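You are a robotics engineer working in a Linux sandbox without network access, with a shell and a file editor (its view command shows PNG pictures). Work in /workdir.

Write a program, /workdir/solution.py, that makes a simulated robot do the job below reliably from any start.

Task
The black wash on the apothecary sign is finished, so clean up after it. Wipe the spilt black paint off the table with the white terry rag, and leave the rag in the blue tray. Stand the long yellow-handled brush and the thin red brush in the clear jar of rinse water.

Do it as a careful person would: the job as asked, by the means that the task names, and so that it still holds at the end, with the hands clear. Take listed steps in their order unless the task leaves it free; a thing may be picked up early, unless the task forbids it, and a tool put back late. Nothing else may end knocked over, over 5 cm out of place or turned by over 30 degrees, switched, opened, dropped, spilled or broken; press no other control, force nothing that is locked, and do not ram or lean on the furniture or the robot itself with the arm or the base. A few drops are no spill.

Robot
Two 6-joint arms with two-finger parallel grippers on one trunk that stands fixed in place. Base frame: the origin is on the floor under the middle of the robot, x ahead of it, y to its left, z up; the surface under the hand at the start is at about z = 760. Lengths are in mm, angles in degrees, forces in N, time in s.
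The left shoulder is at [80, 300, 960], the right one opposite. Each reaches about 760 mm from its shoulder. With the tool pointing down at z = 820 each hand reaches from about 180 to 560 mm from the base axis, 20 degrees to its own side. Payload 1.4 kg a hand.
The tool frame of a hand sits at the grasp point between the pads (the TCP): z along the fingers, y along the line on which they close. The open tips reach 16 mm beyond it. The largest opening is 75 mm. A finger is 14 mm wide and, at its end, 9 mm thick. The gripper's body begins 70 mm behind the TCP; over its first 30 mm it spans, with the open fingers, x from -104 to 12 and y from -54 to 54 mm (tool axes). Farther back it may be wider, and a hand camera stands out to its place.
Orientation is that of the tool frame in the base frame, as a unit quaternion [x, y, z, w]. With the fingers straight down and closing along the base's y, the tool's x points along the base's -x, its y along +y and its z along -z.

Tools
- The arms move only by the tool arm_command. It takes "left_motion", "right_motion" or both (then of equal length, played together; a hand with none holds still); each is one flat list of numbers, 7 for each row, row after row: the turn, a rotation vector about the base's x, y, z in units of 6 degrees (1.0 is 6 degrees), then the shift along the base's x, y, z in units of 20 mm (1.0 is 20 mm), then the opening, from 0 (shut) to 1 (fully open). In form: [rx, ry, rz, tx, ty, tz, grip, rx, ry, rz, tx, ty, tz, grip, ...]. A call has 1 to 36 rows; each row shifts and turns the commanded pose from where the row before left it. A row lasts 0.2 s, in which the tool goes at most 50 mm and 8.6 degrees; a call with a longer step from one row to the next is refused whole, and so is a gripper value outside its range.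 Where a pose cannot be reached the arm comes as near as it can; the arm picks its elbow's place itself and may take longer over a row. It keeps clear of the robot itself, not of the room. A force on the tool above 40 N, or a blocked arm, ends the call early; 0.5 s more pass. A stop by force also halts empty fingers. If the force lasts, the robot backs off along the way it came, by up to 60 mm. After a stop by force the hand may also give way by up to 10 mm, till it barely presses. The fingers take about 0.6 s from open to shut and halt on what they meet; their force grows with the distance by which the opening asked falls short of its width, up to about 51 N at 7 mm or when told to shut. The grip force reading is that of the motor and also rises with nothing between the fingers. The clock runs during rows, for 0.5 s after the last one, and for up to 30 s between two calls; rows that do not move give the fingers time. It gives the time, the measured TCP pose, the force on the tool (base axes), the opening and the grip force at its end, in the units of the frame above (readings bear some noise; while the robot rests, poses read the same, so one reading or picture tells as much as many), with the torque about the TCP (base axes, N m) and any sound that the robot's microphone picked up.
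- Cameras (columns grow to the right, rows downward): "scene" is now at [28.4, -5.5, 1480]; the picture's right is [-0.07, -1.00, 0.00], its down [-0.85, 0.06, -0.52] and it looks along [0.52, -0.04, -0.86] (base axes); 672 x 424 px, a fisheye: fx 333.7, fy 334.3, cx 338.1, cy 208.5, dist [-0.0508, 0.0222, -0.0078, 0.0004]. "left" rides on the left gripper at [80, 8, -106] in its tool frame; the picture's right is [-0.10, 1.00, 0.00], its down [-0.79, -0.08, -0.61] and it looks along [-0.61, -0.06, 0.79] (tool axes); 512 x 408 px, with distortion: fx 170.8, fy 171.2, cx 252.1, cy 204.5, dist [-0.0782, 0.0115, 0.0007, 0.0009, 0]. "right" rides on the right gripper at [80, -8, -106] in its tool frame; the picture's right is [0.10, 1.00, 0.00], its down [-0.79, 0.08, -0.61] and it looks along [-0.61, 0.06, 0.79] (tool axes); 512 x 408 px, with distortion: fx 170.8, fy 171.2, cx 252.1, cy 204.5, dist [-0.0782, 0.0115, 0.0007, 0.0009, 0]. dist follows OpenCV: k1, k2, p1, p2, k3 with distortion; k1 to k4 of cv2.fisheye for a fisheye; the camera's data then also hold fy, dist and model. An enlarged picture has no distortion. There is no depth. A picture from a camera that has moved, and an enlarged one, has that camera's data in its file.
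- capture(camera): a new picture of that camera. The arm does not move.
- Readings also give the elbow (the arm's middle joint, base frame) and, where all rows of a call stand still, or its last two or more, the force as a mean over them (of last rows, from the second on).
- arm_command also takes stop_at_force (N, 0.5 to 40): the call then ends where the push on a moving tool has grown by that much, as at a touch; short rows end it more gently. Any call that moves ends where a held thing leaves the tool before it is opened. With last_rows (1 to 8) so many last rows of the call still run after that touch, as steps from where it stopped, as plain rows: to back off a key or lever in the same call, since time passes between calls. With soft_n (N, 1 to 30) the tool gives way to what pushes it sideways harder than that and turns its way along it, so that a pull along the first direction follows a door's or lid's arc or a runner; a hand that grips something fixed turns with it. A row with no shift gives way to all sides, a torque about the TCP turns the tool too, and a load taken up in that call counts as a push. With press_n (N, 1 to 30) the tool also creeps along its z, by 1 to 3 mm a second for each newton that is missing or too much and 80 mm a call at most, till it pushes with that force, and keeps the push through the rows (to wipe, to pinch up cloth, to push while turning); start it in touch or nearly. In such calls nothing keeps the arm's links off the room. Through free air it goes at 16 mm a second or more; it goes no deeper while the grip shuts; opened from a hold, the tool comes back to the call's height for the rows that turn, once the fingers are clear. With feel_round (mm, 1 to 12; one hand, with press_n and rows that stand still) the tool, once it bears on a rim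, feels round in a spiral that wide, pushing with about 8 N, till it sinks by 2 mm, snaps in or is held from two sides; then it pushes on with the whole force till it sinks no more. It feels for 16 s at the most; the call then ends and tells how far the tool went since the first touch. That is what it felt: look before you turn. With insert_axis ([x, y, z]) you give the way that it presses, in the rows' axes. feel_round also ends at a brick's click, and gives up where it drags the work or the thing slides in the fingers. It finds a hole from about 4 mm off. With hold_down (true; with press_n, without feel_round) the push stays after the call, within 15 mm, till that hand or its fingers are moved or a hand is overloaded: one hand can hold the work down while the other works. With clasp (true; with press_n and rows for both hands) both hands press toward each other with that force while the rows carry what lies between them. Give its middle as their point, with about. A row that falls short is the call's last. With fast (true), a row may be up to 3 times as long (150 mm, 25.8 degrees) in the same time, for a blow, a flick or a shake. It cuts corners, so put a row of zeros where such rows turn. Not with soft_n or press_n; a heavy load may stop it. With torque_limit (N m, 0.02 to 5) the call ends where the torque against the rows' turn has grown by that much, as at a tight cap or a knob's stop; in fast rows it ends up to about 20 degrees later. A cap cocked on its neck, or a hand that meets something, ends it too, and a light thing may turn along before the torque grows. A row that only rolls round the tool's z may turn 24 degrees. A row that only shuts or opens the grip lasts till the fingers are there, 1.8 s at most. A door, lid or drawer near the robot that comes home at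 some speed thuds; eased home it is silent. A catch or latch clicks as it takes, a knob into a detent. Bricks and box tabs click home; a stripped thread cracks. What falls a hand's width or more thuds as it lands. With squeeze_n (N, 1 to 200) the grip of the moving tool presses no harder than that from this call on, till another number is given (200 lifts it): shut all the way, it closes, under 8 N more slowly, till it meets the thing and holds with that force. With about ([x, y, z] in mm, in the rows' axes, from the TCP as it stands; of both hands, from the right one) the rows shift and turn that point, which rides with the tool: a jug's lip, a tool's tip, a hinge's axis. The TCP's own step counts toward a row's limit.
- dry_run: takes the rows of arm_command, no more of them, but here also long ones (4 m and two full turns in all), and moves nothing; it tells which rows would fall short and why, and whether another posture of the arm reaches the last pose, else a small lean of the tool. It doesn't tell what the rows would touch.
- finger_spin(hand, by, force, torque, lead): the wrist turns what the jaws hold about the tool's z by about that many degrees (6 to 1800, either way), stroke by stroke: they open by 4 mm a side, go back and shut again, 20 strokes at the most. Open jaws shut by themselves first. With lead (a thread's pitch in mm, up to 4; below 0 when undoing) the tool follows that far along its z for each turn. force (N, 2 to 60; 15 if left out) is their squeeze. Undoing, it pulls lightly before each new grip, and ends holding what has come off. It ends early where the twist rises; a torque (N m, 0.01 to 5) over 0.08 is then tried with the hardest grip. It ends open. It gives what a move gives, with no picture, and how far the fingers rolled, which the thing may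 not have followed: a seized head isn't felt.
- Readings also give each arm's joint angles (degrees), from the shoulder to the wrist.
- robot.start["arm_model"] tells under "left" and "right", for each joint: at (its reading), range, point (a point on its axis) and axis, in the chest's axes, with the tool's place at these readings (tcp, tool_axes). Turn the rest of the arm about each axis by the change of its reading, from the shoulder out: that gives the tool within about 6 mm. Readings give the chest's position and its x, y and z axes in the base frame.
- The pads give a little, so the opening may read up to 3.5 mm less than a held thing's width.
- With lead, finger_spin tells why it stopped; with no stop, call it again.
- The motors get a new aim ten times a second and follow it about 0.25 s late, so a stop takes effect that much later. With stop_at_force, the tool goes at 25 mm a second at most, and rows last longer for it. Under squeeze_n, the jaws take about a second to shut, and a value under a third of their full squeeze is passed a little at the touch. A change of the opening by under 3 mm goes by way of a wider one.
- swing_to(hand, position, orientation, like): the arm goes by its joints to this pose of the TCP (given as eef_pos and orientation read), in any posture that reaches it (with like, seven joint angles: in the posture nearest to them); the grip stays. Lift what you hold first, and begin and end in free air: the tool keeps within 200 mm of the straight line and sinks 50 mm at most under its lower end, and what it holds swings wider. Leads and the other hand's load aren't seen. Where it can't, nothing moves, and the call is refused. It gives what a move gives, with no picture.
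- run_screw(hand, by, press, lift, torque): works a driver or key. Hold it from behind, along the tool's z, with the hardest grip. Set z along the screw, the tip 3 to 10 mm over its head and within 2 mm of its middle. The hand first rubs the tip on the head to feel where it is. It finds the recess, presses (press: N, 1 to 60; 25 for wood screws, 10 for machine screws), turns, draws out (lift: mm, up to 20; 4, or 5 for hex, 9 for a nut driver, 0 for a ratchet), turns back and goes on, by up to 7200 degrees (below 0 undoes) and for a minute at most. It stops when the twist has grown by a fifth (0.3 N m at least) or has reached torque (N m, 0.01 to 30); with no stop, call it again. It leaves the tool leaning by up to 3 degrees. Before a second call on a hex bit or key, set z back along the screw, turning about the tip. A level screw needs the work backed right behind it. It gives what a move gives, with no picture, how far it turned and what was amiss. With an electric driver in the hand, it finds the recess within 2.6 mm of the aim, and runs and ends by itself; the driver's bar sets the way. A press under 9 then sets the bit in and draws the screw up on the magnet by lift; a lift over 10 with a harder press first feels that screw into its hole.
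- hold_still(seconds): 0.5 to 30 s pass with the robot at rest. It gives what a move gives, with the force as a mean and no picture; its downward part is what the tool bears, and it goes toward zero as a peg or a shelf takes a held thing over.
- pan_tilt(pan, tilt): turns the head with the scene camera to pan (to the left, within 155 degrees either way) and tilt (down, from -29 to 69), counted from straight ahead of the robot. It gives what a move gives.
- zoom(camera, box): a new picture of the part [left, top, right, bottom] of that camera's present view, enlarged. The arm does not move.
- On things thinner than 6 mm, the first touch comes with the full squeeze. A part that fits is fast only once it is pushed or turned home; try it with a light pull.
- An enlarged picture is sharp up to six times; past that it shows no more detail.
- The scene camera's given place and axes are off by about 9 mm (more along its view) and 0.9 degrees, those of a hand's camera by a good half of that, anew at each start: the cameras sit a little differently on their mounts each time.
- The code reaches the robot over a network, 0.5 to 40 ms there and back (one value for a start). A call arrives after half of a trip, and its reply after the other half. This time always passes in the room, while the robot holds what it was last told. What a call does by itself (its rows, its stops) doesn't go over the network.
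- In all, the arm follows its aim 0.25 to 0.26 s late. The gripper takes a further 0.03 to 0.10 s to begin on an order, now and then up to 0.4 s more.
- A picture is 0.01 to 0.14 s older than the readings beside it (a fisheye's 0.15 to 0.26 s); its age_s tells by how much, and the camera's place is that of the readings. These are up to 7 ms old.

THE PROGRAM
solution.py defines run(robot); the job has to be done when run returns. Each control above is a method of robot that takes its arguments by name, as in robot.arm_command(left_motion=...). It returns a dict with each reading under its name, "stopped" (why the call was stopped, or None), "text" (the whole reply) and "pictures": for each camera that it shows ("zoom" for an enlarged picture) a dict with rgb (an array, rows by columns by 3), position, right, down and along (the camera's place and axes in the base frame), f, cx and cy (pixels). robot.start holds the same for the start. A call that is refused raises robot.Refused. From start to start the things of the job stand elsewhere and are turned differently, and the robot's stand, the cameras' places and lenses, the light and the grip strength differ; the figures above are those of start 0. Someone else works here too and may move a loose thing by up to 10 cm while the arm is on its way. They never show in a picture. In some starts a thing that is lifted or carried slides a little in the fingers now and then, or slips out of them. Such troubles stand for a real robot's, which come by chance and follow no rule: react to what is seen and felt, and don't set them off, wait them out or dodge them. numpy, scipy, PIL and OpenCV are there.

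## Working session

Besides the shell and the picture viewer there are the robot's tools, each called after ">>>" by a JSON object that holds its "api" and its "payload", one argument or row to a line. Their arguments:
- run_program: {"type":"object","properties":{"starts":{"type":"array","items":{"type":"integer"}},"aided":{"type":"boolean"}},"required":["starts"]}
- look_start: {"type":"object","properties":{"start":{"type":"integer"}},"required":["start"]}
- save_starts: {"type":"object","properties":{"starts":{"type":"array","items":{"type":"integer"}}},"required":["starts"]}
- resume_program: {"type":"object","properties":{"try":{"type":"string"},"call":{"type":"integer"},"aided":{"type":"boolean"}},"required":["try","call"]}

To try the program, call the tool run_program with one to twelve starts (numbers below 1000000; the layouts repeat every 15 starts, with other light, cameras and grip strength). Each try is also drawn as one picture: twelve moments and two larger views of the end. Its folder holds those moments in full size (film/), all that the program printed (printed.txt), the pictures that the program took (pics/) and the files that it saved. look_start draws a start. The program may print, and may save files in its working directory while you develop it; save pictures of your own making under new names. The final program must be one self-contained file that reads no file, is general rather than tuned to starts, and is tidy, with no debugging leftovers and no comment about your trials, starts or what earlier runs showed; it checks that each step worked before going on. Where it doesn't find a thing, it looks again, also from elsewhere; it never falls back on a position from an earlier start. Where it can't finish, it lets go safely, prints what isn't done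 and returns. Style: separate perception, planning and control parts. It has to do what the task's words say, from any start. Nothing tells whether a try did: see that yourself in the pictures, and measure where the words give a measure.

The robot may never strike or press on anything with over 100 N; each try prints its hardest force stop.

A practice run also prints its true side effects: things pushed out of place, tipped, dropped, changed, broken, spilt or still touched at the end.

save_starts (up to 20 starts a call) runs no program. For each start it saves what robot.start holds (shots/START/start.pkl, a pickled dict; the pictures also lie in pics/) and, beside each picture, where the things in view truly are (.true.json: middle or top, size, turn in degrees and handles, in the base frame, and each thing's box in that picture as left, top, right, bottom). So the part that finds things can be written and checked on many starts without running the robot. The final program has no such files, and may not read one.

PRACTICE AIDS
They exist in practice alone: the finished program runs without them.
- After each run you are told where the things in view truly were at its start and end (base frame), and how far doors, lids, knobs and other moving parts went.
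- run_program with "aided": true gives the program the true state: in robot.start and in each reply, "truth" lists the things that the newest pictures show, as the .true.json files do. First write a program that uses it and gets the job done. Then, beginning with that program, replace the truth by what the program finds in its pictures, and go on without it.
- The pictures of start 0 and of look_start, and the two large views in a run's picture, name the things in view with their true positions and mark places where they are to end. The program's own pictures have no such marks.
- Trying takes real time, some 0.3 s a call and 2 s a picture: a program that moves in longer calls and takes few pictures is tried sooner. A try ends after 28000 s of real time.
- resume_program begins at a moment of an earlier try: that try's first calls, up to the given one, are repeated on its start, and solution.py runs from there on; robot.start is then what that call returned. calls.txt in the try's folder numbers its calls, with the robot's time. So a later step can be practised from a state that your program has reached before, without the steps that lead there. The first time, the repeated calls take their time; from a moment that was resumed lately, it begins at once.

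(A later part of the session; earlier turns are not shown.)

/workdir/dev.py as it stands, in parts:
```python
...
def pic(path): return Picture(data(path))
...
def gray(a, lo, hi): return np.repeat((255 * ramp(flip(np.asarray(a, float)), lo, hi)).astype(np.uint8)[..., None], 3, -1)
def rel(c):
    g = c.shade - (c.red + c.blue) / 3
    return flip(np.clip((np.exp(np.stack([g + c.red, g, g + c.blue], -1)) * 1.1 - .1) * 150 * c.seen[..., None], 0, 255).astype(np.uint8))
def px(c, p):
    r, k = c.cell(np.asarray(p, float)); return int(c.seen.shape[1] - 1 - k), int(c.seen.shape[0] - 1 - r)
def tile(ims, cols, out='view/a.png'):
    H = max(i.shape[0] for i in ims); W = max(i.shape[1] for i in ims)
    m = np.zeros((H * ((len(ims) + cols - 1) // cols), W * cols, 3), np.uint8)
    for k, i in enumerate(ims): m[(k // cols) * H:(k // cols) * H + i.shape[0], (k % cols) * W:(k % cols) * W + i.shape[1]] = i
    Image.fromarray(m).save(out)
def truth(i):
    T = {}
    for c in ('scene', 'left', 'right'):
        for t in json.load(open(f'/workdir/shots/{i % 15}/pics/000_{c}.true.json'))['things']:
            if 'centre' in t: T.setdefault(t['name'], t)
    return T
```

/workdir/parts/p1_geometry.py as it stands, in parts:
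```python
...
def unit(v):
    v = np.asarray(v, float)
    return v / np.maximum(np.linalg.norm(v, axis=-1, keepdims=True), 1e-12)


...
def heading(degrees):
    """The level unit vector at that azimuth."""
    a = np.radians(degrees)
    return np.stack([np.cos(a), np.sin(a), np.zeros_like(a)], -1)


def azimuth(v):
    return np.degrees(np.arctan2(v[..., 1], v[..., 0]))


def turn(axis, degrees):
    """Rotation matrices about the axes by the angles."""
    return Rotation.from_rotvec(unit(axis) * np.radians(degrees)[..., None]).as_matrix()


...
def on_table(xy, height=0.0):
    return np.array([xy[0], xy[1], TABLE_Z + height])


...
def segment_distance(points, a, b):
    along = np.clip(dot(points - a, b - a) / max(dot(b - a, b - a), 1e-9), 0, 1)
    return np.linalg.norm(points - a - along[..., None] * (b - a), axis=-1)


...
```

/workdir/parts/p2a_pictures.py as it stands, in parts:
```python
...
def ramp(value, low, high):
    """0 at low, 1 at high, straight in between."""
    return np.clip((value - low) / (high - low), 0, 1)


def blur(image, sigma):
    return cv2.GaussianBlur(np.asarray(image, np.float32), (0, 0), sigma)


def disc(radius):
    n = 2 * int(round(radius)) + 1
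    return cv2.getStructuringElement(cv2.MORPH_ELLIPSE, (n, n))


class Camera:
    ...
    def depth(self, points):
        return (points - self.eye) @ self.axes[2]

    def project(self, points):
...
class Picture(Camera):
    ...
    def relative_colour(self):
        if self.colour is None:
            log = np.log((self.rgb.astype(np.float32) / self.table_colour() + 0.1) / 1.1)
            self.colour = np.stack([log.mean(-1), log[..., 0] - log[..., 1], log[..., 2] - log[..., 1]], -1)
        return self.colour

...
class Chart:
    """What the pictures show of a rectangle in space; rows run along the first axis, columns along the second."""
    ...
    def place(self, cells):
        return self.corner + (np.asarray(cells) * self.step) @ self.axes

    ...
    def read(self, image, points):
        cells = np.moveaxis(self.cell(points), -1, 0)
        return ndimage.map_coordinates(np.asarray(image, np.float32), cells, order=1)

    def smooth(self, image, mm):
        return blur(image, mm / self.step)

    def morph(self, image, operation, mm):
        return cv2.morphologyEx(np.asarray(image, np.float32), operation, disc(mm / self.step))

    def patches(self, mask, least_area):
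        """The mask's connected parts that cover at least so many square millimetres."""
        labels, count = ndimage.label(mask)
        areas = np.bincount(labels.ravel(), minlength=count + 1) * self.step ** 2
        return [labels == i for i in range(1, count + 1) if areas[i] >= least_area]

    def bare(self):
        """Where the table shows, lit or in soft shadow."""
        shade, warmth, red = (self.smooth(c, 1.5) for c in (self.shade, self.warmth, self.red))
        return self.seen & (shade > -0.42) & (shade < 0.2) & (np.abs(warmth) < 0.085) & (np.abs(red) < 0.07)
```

View /workdir/view/a.png

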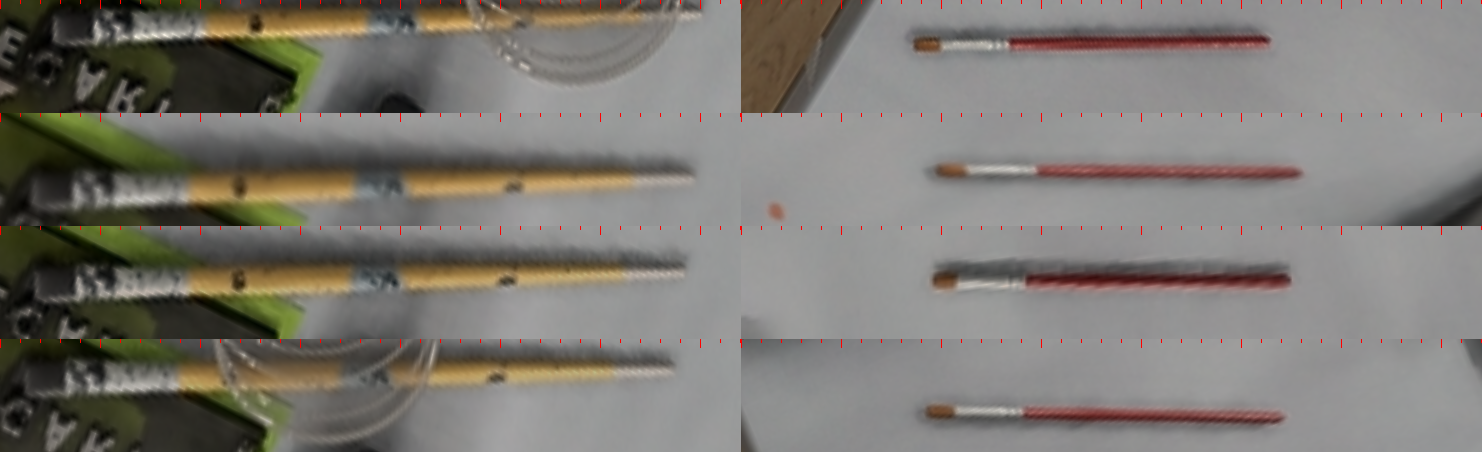

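```bash
cd /workdir; cat > t8.py <<'E'
exec(open('dev.py').read())
acc=[];ims=[]
for i in (1,2,3,4,5,6,7,8,9,11,12,13):
    T=truth(i);fs=sorted(glob.glob(f'runs/009_start{i}/pics/*_zoom.png'))
    P=pic(fs[2]); col=P.relative_colour(); warm=col[...,1]-col[...,2]
    f=warm*3+col[...,0]*.6; ridge=np.clip(blur(f,1.8)-blur(f,5),-.05,.05)
    if i in(1,5,13): ims.append(gray(ridge[::-1,::-1],-.05,.05)[::2,::2])
    ang=np.arange(0,360,3.)
    def ring(xy,h,r):
        uv=P.project(on_table(xy,h)+r*heading(ang)); return ndimage.map_coordinates(ridge,uv.T[::-1],order=1).mean()
    c0=np.array(T['water jar']['centre'][:2])
    best=max(((ring(c0+[a,b],129,r),a,b,r) for a in range(-24,25,1) for b in range(-24,25,1) for r in (47,48,49)))
    print(i,np.round(best,3))
    c=c0+best[1:3]
    acc.append([[ring(c,h,r) for r in np.arange(38,58,.5)] for h in np.arange(0,140,1.)])
m=np.mean(acc,0)
mx=ndimage.maximum_filter(m,(7,9))
for h,r in zip(*np.nonzero((m==mx)&(m>.004))): print(h,38+r*.5,round(m[h,r],4))
ims.append(cv2.resize(gray(m[:,::-1],-.02,.03),(200,420),interpolation=0))
tile(ims,4)
E
python3 t8.py
```

```text
1 [  0. -16.   6.  48.]
2 [  0. -20.  19.  49.]
3 [  0. -10.  -8.  47.]
4 [  0. -22.   9.  49.]
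5 [ 0.  5. -2. 47.]
6 [  0.   4. -12.  48.]
7 [  0. -22.  20.  48.]
8 [  0. -23.  20.  49.]
9 [ 0.  7. -4. 47.]
11 [ 0. -6. 10. 49.]
12 [  0. -22.  20.  49.]
13 [ 0. -3. 11. 47.]
1 40.5 0.0047
6 43.0 0.0049
19 51.5 0.011
26 47.0 0.0049
27 53.5 0.0113
32 42.0 0.0042
34 57.5 0.0047
41 53.0 0.0082
49 40.0 0.0061
55 43.5 0.0059
55 53.5 0.0067
64 48.0 0.0078
70 53.5 0.0057
72 46.0 0.006
78 49.0 0.0143
84 45.5 0.0073
84 53.0 0.0105
90 41.0 0.0041
90 49.0 0.0141
91 57.5 0.0049
96 45.0 0.0063
97 53.0 0.0108
103 48.5 0.0149
109 44.5 0.0055
111 52.5 0.0054
116 48.5 0.0138
118 41.5 0.0042
123 44.5 0.0085
124 52.0 0.0042
129 48.0 0.018
131 56.0 0.0055
136 52.0 0.0081
```

View /workdir/view/a.png

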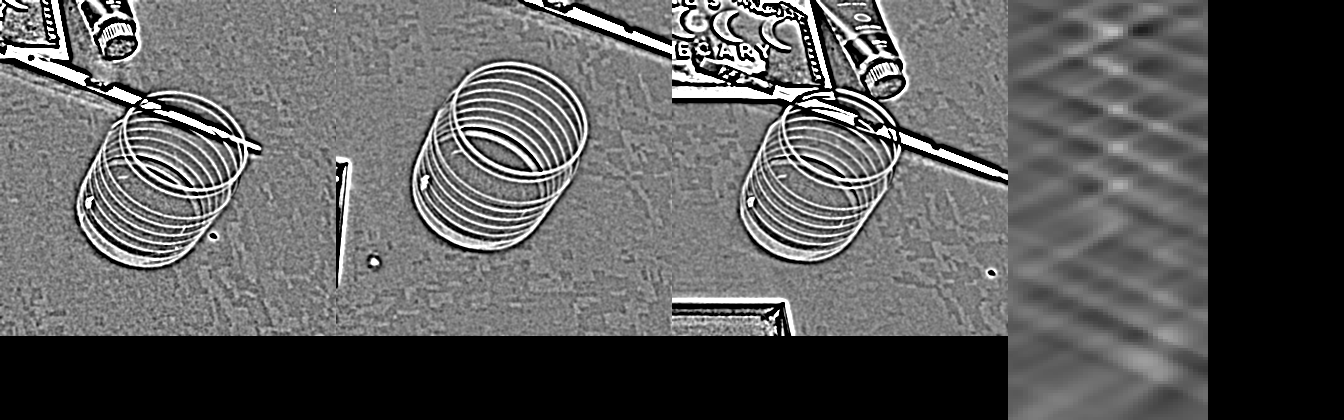

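```bash
cd /workdir; sed -i 's/for i in (1,2,3,4,5,6,7,8,9,11,12,13):/for i in (3,5,6,9,13):/; s/m>.004/m>.009/' t8.py; python3 t8.py
```

```text
3 [  0. -10.  -8.  47.]
5 [ 0.  5. -2. 47.]
6 [  0.   4. -12.  48.]
9 [ 0.  7. -4. 47.]
13 [ 0. -3. 11. 47.]
0 44.0 0.0092
15 52.5 0.0276
27 53.5 0.0261
34 50.0 0.012
34 57.5 0.0125
41 53.0 0.0241
48 57.5 0.0116
55 53.0 0.0222
60 49.5 0.0097
62 57.5 0.012
69 53.0 0.0221
74 49.5 0.0095
77 57.5 0.01
83 53.0 0.0231
97 53.5 0.018
118 47.5 0.021
124 50.5 0.0105
129 47.0 0.0315
137 52.0 0.0119
```

```bash
cd /workdir; cat > parts/p2b_finders.py <<'E'
# ======================================================================================
# Perception: finding the things of the job
# ======================================================================================

Tray = namedtuple("Tray", "middle axis")
Patch = namedtuple("Patch", "middle axis points")
# tip is the end of the bristles, and pointing the way from the handle toward it.
Stick = namedtuple("Stick", "tip pointing scale match")
# bands are the coloured stretches: (from, to) in mm from the tip, and their widths there.
Brush = namedtuple("Brush", "name length bands handle marks lying_height holds")

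JAR_RINGS = [(h, 53.0) for h in (15, 27, 41, 55, 69, 83, 97)] + [(118, 47.5), (129, 47.0), (129, 47.0)]


def yellow_paint(chart):
    return ramp(chart.red, 0.04, 0.14) * ramp(-chart.blue, 0.1, 0.3) * ramp(chart.red, 0.5, 0.36)


def red_paint(chart):
    return ramp(chart.red + 0.8 * np.minimum(chart.blue, 0), 0.12, 0.4)


def red_paint_or_bristles(chart):
    return ramp(chart.red, 0.08, 0.35)


YELLOW_BRUSH = Brush("yellow brush", 330.0, [(78, 161, 13, 12), (186, 300, 11.5, 7)],
                     yellow_paint, yellow_paint, 7.0, (165.0, 185.0, 205.0, 225.0))
RED_BRUSH = Brush("red brush", 180.0, [(1, 15, 6, 6), (49, 180, 6, 6)],
                  red_paint, red_paint_or_bristles, 3.0, (130.0, 142.0))


def as_patch(chart, mask):
    points = chart.points[mask]
    middle = points.mean(0)
    return Patch(middle, np.linalg.svd(points - middle, full_matrices=False)[2][0], points)


def table_top(chart):
    """The part of the chart that the table covers, with all that lies on it."""
    parts = chart.patches(chart.morph(chart.bare(), cv2.MORPH_OPEN, 6) > 0, 2000)
    top = np.zeros(chart.seen.shape, np.uint8)
    if parts:
        cv2.fillConvexPoly(top, cv2.convexHull(cv2.findNonZero(max(parts, key=np.sum).astype(np.uint8))), 1)
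    return top > 0


def behind_jar(chart, jar, border):
    """The part of a level chart that is seen through the jar."""
    mask = np.zeros(chart.seen.shape, bool)
    if jar is not None:
        eye = chart.pictures[0].eye
        for height in np.linspace(0, JAR_HEIGHT, 8):
            spread = (eye[2] - chart.corner[2]) / (eye[2] - TABLE_Z - height)
            middle = eye + (jar + height * UP - eye) * spread
            mask |= np.linalg.norm(chart.points - middle, axis=-1) < JAR_RADIUS * spread + border
    return mask


def find_tray(pictures, middle, half):
    """The blue patch with the tray's outline."""
    chart = Chart(pictures, on_table(middle, TRAY_HEIGHT / 2), half, 1.5)
    blue = chart.seen & (chart.smooth(chart.warmth, 1.0) < -0.16) & (chart.red < -0.06) & (chart.blue > 0)
    best, least = None, 30.0
    for mask in chart.patches(chart.morph(blue, cv2.MORPH_CLOSE, 4) > 0, 3000):
        corners = chart.place(cv2.boxPoints(cv2.minAreaRect(np.argwhere(mask).astype(np.float32))))
        sides = sorted((corners[1] - corners[0], corners[2] - corners[1]), key=np.linalg.norm, reverse=True)
        misfit = np.abs(np.linalg.norm(sides, axis=1) - 2 * TRAY_HALF - 5).sum()
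        if misfit < least:
            best, least = Tray(on_table(corners.mean(0)), unit(sides[0])), misfit
    return best


def jar_guesses(pictures, middle, half):
    """Places, the likeliest first, where there is a disc with the murky tint of the rinse water."""
    chart = Chart(pictures, on_table(middle, 25), half, 3.0)
    warmth, shade = chart.smooth(chart.warmth, 3), chart.smooth(chart.shade, 3)
    murky = ramp(warmth, 0.03, 0.07) * ramp(warmth, 0.25, 0.17) * ramp(-shade, 0.2, 0.35) * ramp(-shade, 0.9, 0.7)
    kernel = disc(48 / chart.step).astype(np.float32)
    share = cv2.filter2D((murky * chart.seen).astype(np.float32), -1, kernel / kernel.sum())
    guesses = []
    while len(guesses) < 3 and share.max() > 0.35:
        guesses.append(on_table(chart.points[chart.smooth(share, 6) == chart.smooth(share, 6).max()][0]))
        share[np.linalg.norm(chart.points[..., :2] - guesses[-1][:2], axis=-1) < 90] = 0
    return guesses


def fit_jar(picture, guess, reach=36.0):
    """The middle of the jar's foot, from its rim and ribs in a close picture; None if they aren't there."""
    colour = picture.relative_colour()
    pixels_per_mm = picture.focal[0] / picture.depth(guess + 0.5 * JAR_HEIGHT * UP)
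    tint = 3 * (colour[..., 1] - colour[..., 2]) + 0.6 * colour[..., 0]
    ridges = np.clip(blur(tint, 0.8 * pixels_per_mm) - blur(tint, 2.2 * pixels_per_mm), -0.05, 0.05) * picture.seen
    rings = np.concatenate([r * heading(np.arange(0, 360, 5.0)) + h * UP for h, r in JAR_RINGS])
    for span, step in ((reach, 1.5), (1.5, 0.5)):
        offsets = np.arange(-span, span + 0.1, step)
        places = guess + np.array([(x, y, 0) for x, y in product(offsets, offsets)])
        uv = picture.project(places[:, None] + rings).astype(np.float32)
        seen = cv2.remap(picture.seen, uv, None, cv2.INTER_NEAREST).mean(1)
        strength = cv2.remap(ridges, uv, None, cv2.INTER_LINEAR).mean(1) / np.maximum(seen, 0.4)
        guess = places[np.argmax(strength)]
    return guess if strength.max() > 0.011 else None


def find_spill(pictures, middle, half, jar):
    """The even, dark grey patch with a sharp edge that has the bare table round it."""
    chart = Chart(pictures, on_table(middle), half, 1.5)
    shade, red, blue = (chart.smooth(c, 1.5) for c in (chart.shade, chart.red, chart.blue))
    grey = (shade < -0.42) & (shade > -0.85) & (np.abs(red) < 0.05) & (np.abs(blue + 0.03) < 0.055)
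    grey &= chart.seen & table_top(chart) & ~behind_jar(chart, jar, -4)
    best, most = None, 0.0
    for mask in chart.patches(chart.morph(grey, cv2.MORPH_OPEN, 4) > 0, 300):
        away = ndimage.distance_transform_edt(~mask) * chart.step
        round_it = (away > 4) & (away < 10) & chart.seen
        light = np.mean(shade[round_it] > np.median(shade[mask]) + 0.33) if round_it.any() else 0
        score = light * np.mean(chart.bare()[round_it]) * min(mask.sum() * chart.step ** 2, 2500) if light > 0.45 else 0
        if score > most:
            best, most = as_patch(chart, mask), score
    return best


def find_rag(pictures, middle, half, jar, hint=None):
    """The white patch with the crimson stain; where that is folded away, the plain white one near the hint."""
    chart = Chart(pictures, on_table(middle, 10), half, 1.5)
    shade, red, blue = (chart.smooth(c, 1.5) for c in (chart.shade, chart.red, chart.blue))
    warmth = red - blue
    white = (shade + 1.5 * warmth > 0.13) | ((warmth > 0.045) & (shade > -0.35) & ~behind_jar(chart, jar, 4))
    white &= (np.abs(warmth - 0.06) < 0.1) & (red > -0.02) & chart.seen
    stain = chart.morph(chart.seen & (red > 0.12) & (blue > -0.02), cv2.MORPH_OPEN, 6) > 0
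    solid = ndimage.binary_fill_holes(chart.morph(white | stain, cv2.MORPH_CLOSE, 2) > 0)
    cores = chart.patches(ndimage.distance_transform_edt(solid) * chart.step > 20, 100)
    best, most = None, -np.inf
    for core in cores:
        mask = solid & (ndimage.distance_transform_edt(~core) * chart.step < 27)
        area = chart.step ** 2
        if not 3000 < mask.sum() * area < 26000 or np.mean(white[mask]) < 0.5:
            continue
        patch = as_patch(chart, mask)
        crimson = np.sum(mask & stain & (red > 0.4) & (blue > 0.02)) * area
        other_paint = np.sum(mask & ((blue < -0.2) | (shade < -1.1))) * area
        near = hint is not None and np.linalg.norm(patch.middle[:2] - hint[:2])
        if crimson < 60 and (hint is None or near > 260 or other_paint > 500):
            continue
        score = min(crimson, 200) - 0.3 * other_paint - near
        if score > most:
            best, most = patch._replace(middle=on_table(patch.middle)), score
    return best


def strongest_lines(chart, weight, length, count):
    """The middles and directions of the straight stretches that gather most of the weight."""
    points, weights = chart.points[weight > 0.2], weight[weight > 0.2]
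    lines = []
    while len(lines) < count and len(points) > 20:
        flat, best = (points - chart.corner) @ chart.axes.T, (0,)
        for angle in np.arange(0, 180, 2.0):
            cells = (flat @ turn(UP, angle)[:2, :2] / 3).astype(int)
            low = cells.min(0)
            votes = np.zeros(cells.max(0) - low + 1, np.float32)
            np.add.at(votes, tuple((cells - low).T), weights)
            votes = cv2.boxFilter(votes, -1, (3, int(length / 3)), normalize=False, borderType=cv2.BORDER_CONSTANT)
            if votes.max() > best[0]:
                best = (votes.max(), angle, (np.unravel_index(np.argmax(votes), votes.shape) + low + 0.5) * 3)
        middle = chart.corner + (turn(UP, best[1])[:2, :2] @ best[2]) @ chart.axes
        way = heading(best[1])[:2] @ chart.axes
        for _ in range(3):
            inside = segment_distance(points, middle - 0.6 * length * way, middle + 0.6 * length * way) < 9
            middle = np.average(points[inside], axis=0, weights=weights[inside])
            way = np.linalg.svd((points[inside] - middle) * np.sqrt(weights[inside, None]), full_matrices=False)[2][0]
        lines.append((middle, way))
        points, weights = points[~inside], weights[~inside]
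    return lines


def match_bands(chart, brush, middle, way, scales):
    """Slide the brush's bands along a line, both ways round, to where they fit its colours best."""
    strip = Chart(chart.pictures, middle, (1.2 * brush.length, 15), 1.0, (way, np.cross(np.cross(*chart.axes), way)))
    marks = brush.marks(strip)
    width = np.maximum(marks[:, 7:24].sum(1) - 17 * np.minimum(marks[:, :4].mean(1), marks[:, -4:].mean(1)), 0)
    seen = strip.seen[:, 11:20].all(1)
    width = np.minimum(width, 1.3 * max(band[2] for band in brush.bands))[seen]
    along = dot(strip.points[:, 15] - middle, way)[seen]
    best = Stick(middle, way, 1.0, 0.0)
    for sign, scale in product((1, -1), scales):
        tips = np.arange(0, 1.05 * scale * brush.length)
        from_tip = (tips[:, None] - sign * along) / scale
        expected = sum(ramp(from_tip, a - 1.5, a + 1.5) * ramp(from_tip, b + 1.5, b - 1.5)
                       * np.interp(from_tip, (a, b), (wide, narrow)) for a, b, wide, narrow in brush.bands)
        near = (from_tip > -40) & (from_tip < brush.length + 50)
        match = expected @ width / np.sqrt((expected ** 2).sum(1) * (near @ width ** 2) + 1e-6)
        match *= ramp((expected > 1).sum(1), 15, 45) * ramp(expected @ width / ((expected ** 2).sum(1) + 1e-6), 0.1, 0.3)
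        if match.max() > best.match:
            best = Stick(middle + sign * tips[np.argmax(match)] * way, sign * way, scale, match.max())
    return best


def find_stick(chart, brush, allowed=True, scales=(1.0,), least=0.85):
    """The brush as it appears on the chart."""
    paint = brush.handle(chart) * chart.seen
    thin = (paint - chart.morph(paint, cv2.MORPH_OPEN, 10)) * allowed
    length = brush.bands[-1][1] - max(brush.bands[0][0], 49)
    sticks = [match_bands(chart, brush, *line, scales) for line in strongest_lines(chart, thin, length, 3)]
    best = max(sticks, key=lambda stick: stick.match, default=None)
    return best if best is not None and best.match > least else None


def find_lying_brush(pictures, middle, half, brush):
    chart = Chart(pictures, on_table(middle, brush.lying_height), half, 1.5)
    return find_stick(chart, brush, table_top(chart), (0.96, 0.98, 1.0, 1.02, 1.04))


E
cat > t9.py <<'E'
exec(open('dev.py').read())
ims=[]
M,H=[470,30],[350,680]
for i in (1,2,3,4,5,6,7,8,9,11,12,13):
    T=truth(i);fs=sorted(glob.glob(f'runs/009_start{i}/pics/*_zoom.png'))
    P=[pic(f) for f in fs[:2]]; t=time.time()
    e=lambda p,n:(p-T[n]['centre'])[:2]
    tray=find_tray(P,M,H); g=jar_guesses(P,M,H); jar=fit_jar(pic(fs[2]),g[0])
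    sp=find_spill(P,M,H,jar); rag=find_rag(P,M,H,jar)
    out=[i,'tray',e(tray.middle,'sorting tray'),round((azimuth(tray.axis)-T['sorting tray']['yaw']+90)%180-90),'jar',len(g),e(g[0],'water jar'),e(jar,'water jar'),'spill',sp.middle[:2],'rag',e(rag.middle,'terry rag'),round(azimuth(rag.axis)%180)]
    for b,n in ((YELLOW_BRUSH,'flat paint brush'),(RED_BRUSH,'detail brush')):
        s=find_lying_brush(P,M,H,b); out+=[b.name[:3],e(s.tip-s.pointing*b.length/2,n),round((azimuth(s.pointing)-T[n]['yaw']+180)%360-180,1),s.scale,round(s.match,2)]
    print(*out,round(time.time()-t,1))
    c=Chart(P,rag.middle+10*UP,130,1.); im=rel(c)
    for p in rag.points[::3]: cv2.circle(im,px(c,p),0,(0,0,255))
    ims.append(im)
tile(ims,6)
E
python3 t9.py
```

```text
1 tray [-11.1   0.1] 0 jar 1 [-16.   6.] [-5. -4.] spill [486.9   0.2] rag [-13.8   0.5] 86 yel [-18.8   3.4] -1.4 0.98 0.98 red [-12.6   0. ] -0.6 1.0 0.99 3.4
2 tray [3.3 6.7] 0 jar 1 [-1. 10.] [10.  4.] spill [453.1   7.1] rag [4.5 8.8] 86 yel [0.3 8.8] -1.8 0.98 0.98 red [3.3 4.2] 0.3 1.0 0.99 3.2Traceback (most recent call last):
  File "/workdir/t9.py", line 10, in <module>
    out=[i,'tray',e(tray.middle,'sorting tray'),round((azimuth(tray.axis)-T['sorting tray']['yaw']+90)%180-90),'jar',len(g),e(g[0],'water jar'),e(jar,'water jar'),'spill',sp.middle[:2],'rag',e(rag.middle,'terry rag'),round(azimuth(rag.axis)%180)]
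                                                                                                                                                ~^^^^^^^^^^^^^^^^^
  File "/workdir/t9.py", line 7, in <lambda>
    e=lambda p,n:(p-T[n]['centre'])[:2]
                  ~^~~~~~~~~~~~~~~
TypeError: unsupported operand type(s) for -: 'NoneType' and 'list'
```

View /workdir/view/a.png

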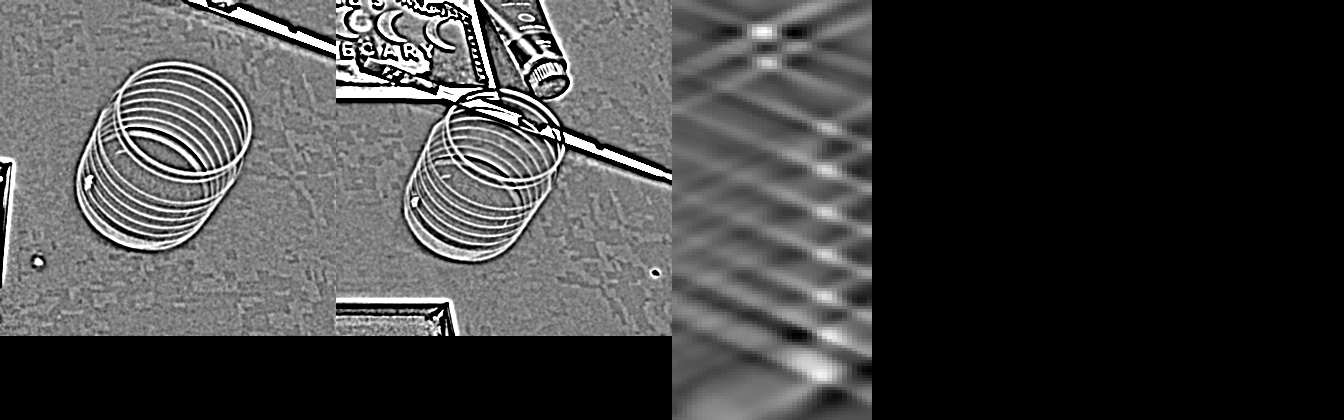

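```bash
cd /workdir && ls && wc -l parts/* && cat parts/p0_head.py parts/p1_geometry.py
```

```text
dev.py
exp
kin.py
mont.py
parts
pics
runs
shots
solution.py
start0
t1.py
t2.py
t3.py
t4.py
t5.py
t6.py
t7.py
t8.py
t9.py
tab.py
view
   15 parts/p0_head.py
  154 parts/p1_geometry.py
  155 parts/p2a_pictures.py
  211 parts/p2b_finders.py
  535 total
"""Clean up after the black wash: wipe the spill with the rag, leave the rag in the tray,
and stand both brushes, bristles down, in the jar of rinse water.

The parts are geometry, perception, planning, control and the job that ties them together.
Lengths are in mm and angles in degrees, in the robot's base frame.
"""
from collections import namedtuple
from itertools import product

import cv2
import numpy as np
from scipy import ndimage
from scipy.optimize import least_squares, minimize
from scipy.spatial.transform import Rotation

# ======================================================================================
# Geometry: the things of the job, the arms' kinematics and the robot's shape
# ======================================================================================

TABLE_Z = 760.0
UP = np.array([0.0, 0.0, 1.0])

JAR_RADIUS, JAR_RIM_RADIUS, JAR_HEIGHT, JAR_FLOOR = 53.0, 47.5, 130.0, 5.0
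TRAY_HALF, TRAY_HEIGHT = np.array([90.0, 60.0]), 25.0

HANDS = ("left", "right")
SIDE = {"left": 1.0, "right": -1.0}
UPPER_ARM, FOREARM, FOREARM_BEND = 264.0, 252.24, 13.76
SHOULDER_OFFSET, WRIST_LINK, TOOL_LENGTH, TOOL_OFFSET = 20.0, 74.0, 166.3, 44.0
FINGER_TIP, FULL_OPENING = 16.0, 75.0
# Base, shoulder, elbow, wrist pitch, wrist yaw and roll; clear of the stretched and the folded-over poses.
JOINT_LOW = np.array([-140.0, -60.0, 20.0, -86.0, -80.0, -116.0])
JOINT_HIGH = np.array([140.0, 110.0, 168.0, 86.0, 80.0, 116.0])

Pose = namedtuple("Pose", "p R")


def unit(v):
    v = np.asarray(v, float)
    return v / np.maximum(np.linalg.norm(v, axis=-1, keepdims=True), 1e-12)


def dot(a, b):
    return np.sum(a * b, axis=-1)


def heading(degrees):
    """The level unit vector at that azimuth."""
    a = np.radians(degrees)
    return np.stack([np.cos(a), np.sin(a), np.zeros_like(a)], -1)


def azimuth(v):
    return np.degrees(np.arctan2(v[..., 1], v[..., 0]))


def turn(axis, degrees):
    """Rotation matrices about the axes by the angles."""
    return Rotation.from_rotvec(unit(axis) * np.radians(degrees)[..., None]).as_matrix()


def rotation_vector(R):
    return np.degrees(Rotation.from_matrix(R).as_rotvec())


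def apply(R, v):
    return np.einsum("...ij,...j->...i", R, v)


def on_table(xy, height=0.0):
    return np.array([xy[0], xy[1], TABLE_Z + height])


def shifted(pose, shift):
    return Pose(pose.p + shift, pose.R)


def segment_distance(points, a, b):
    along = np.clip(dot(points - a, b - a) / max(dot(b - a, b - a), 1e-9), 0, 1)
    return np.linalg.norm(points - a - along[..., None] * (b - a), axis=-1)


def arm_base(hand):
    return np.array([60.0, 300.0 * SIDE[hand], 960.0])


def arm_chain(hand, q):
    """The tool's pose, the joints' places from shoulder to wrist, and the wrist's yaw axis."""
    q = np.asarray(q, float)
    out, across = heading(q[..., 0]), heading(q[..., 0] + 90)

    def in_plane(degrees):
        a = np.radians(degrees)[..., None]
        return out * np.sin(a) + UP * np.cos(a)

    shoulder = arm_base(hand) + SHOULDER_OFFSET * out
    elbow = shoulder + UPPER_ARM * in_plane(q[..., 1])
    pitch = elbow + FOREARM * in_plane(q[..., 1] + q[..., 2] - FOREARM_BEND)
    link = in_plane(q[..., 1:4].sum(-1))
    wrist = pitch + WRIST_LINK * link
    yaw, roll = np.radians(q[..., 4:5]), np.radians(q[..., 5:6])
    z = link * np.cos(yaw) + across * np.sin(yaw)
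    y0 = across * np.cos(yaw) - link * np.sin(yaw)
    x0 = np.cross(y0, z)
    x = x0 * np.cos(roll) + y0 * np.sin(roll)
    pose = Pose(wrist + TOOL_LENGTH * z + TOOL_OFFSET * x, np.stack([x, np.cross(z, x), z], -1))
    return pose, (shoulder, elbow, pitch, wrist), x0


def forward(hand, q):
    return arm_chain(hand, q)[0]


def inverse(hand, pose, stretch=False):
    """Joint angles for the poses; NaN where out of reach, unless the arm is to stretch toward them."""
    x, z = pose.R[..., 0], pose.R[..., 2]
    wrist = pose.p - TOOL_LENGTH * z - TOOL_OFFSET * x - arm_base(hand)
    base = azimuth(wrist)
    out, across = heading(base), heading(base + 90)
    yaw = np.arcsin(np.clip(dot(z, across), -1, 1))
    total = np.arctan2(dot(z, out), z[..., 2] + 0 * base) % (2 * np.pi)
    link = out * np.sin(total)[..., None] + UP * np.cos(total)[..., None]
    y0 = across * np.cos(yaw)[..., None] - link * np.sin(yaw)[..., None]
    roll = np.arctan2(dot(x, y0), dot(x, np.cross(y0, z)))
    a = dot(wrist, out) - SHOULDER_OFFSET - WRIST_LINK * np.sin(total)
    b = wrist[..., 2] - WRIST_LINK * np.cos(total)
    c = (a * a + b * b - UPPER_ARM ** 2 - FOREARM ** 2) / (2 * UPPER_ARM * FOREARM)
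    bend = np.arccos(np.clip(c, -1, 1))
    if not stretch:
        bend = np.where(np.abs(c) <= 1, bend, np.nan)
    shoulder = np.arctan2(a, b) - np.arctan2(FOREARM * np.sin(bend), UPPER_ARM + FOREARM * np.cos(bend))
    elbow = bend + np.radians(FOREARM_BEND)
    return np.degrees(np.stack([np.radians(base), shoulder, elbow, total - shoulder - elbow, yaw, roll], -1))


def joint_margin(q):
    """Degrees left to the nearest joint limit; far below zero where out of reach."""
    return np.nan_to_num(np.minimum(q - JOINT_LOW, JOINT_HIGH - q), nan=-99.0).min(-1)


FINGER_BALLS = 8


def hand_balls(hand, opening):
    """Balls (x, y, z, radius) in the tool frame that cover the hand; the fingers come first."""
    half = opening / 2
    finger = [(0, half + 3, 9, 7), (-7, half + 4, -6, 13), (-13, half + 5, -27, 20), (-42, half + 5, -40, 22)]
    body = [(x, y, -72, 25) for x in (-10, -48, -84) for y in (-32, 32)]
    camera = [(80, 8 * SIDE[hand], -113, 20), (48, 8 * SIDE[hand], -118, 11), (22, 8 * SIDE[hand], -118, 11)]
    motor = [(-44, 0, -115, 33), (-44, 0, -166, 42)]
    return np.array([(x, s * y, z, r) for x, y, z, r in finger for s in (1, -1)] + body + camera + motor, float)


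def arm_balls(hand, q, opening, load=None):
    """Centres and radii of balls that cover the hand, the arm and, last, the load (tool-frame balls)."""
    pose, (shoulder, elbow, pitch, wrist), yaw_axis = arm_chain(hand, q)
    links = [(wrist - 62 * yaw_axis, 42.0), (0.5 * (wrist + pitch) - 40 * yaw_axis, 40.0)]
    links += [(pitch + t * (elbow - pitch), 46.0 + 14 * t) for t in np.linspace(0, 1, 7)]
    links += [(elbow + t * (shoulder - elbow), 52.0) for t in np.linspace(0.2, 1, 5)]

    def placed(balls):
        return pose.p[..., None, :] + np.einsum("...ij,kj->...ki", pose.R, balls[:, :3]), balls[:, 3]

    parts = [placed(hand_balls(hand, opening)), (np.stack([c for c, _ in links], -2), np.array([r for _, r in links]))]
    if load is not None:
        parts.append(placed(load))
    return np.concatenate([c for c, _ in parts], -2), np.concatenate([r for _, r in parts])
```

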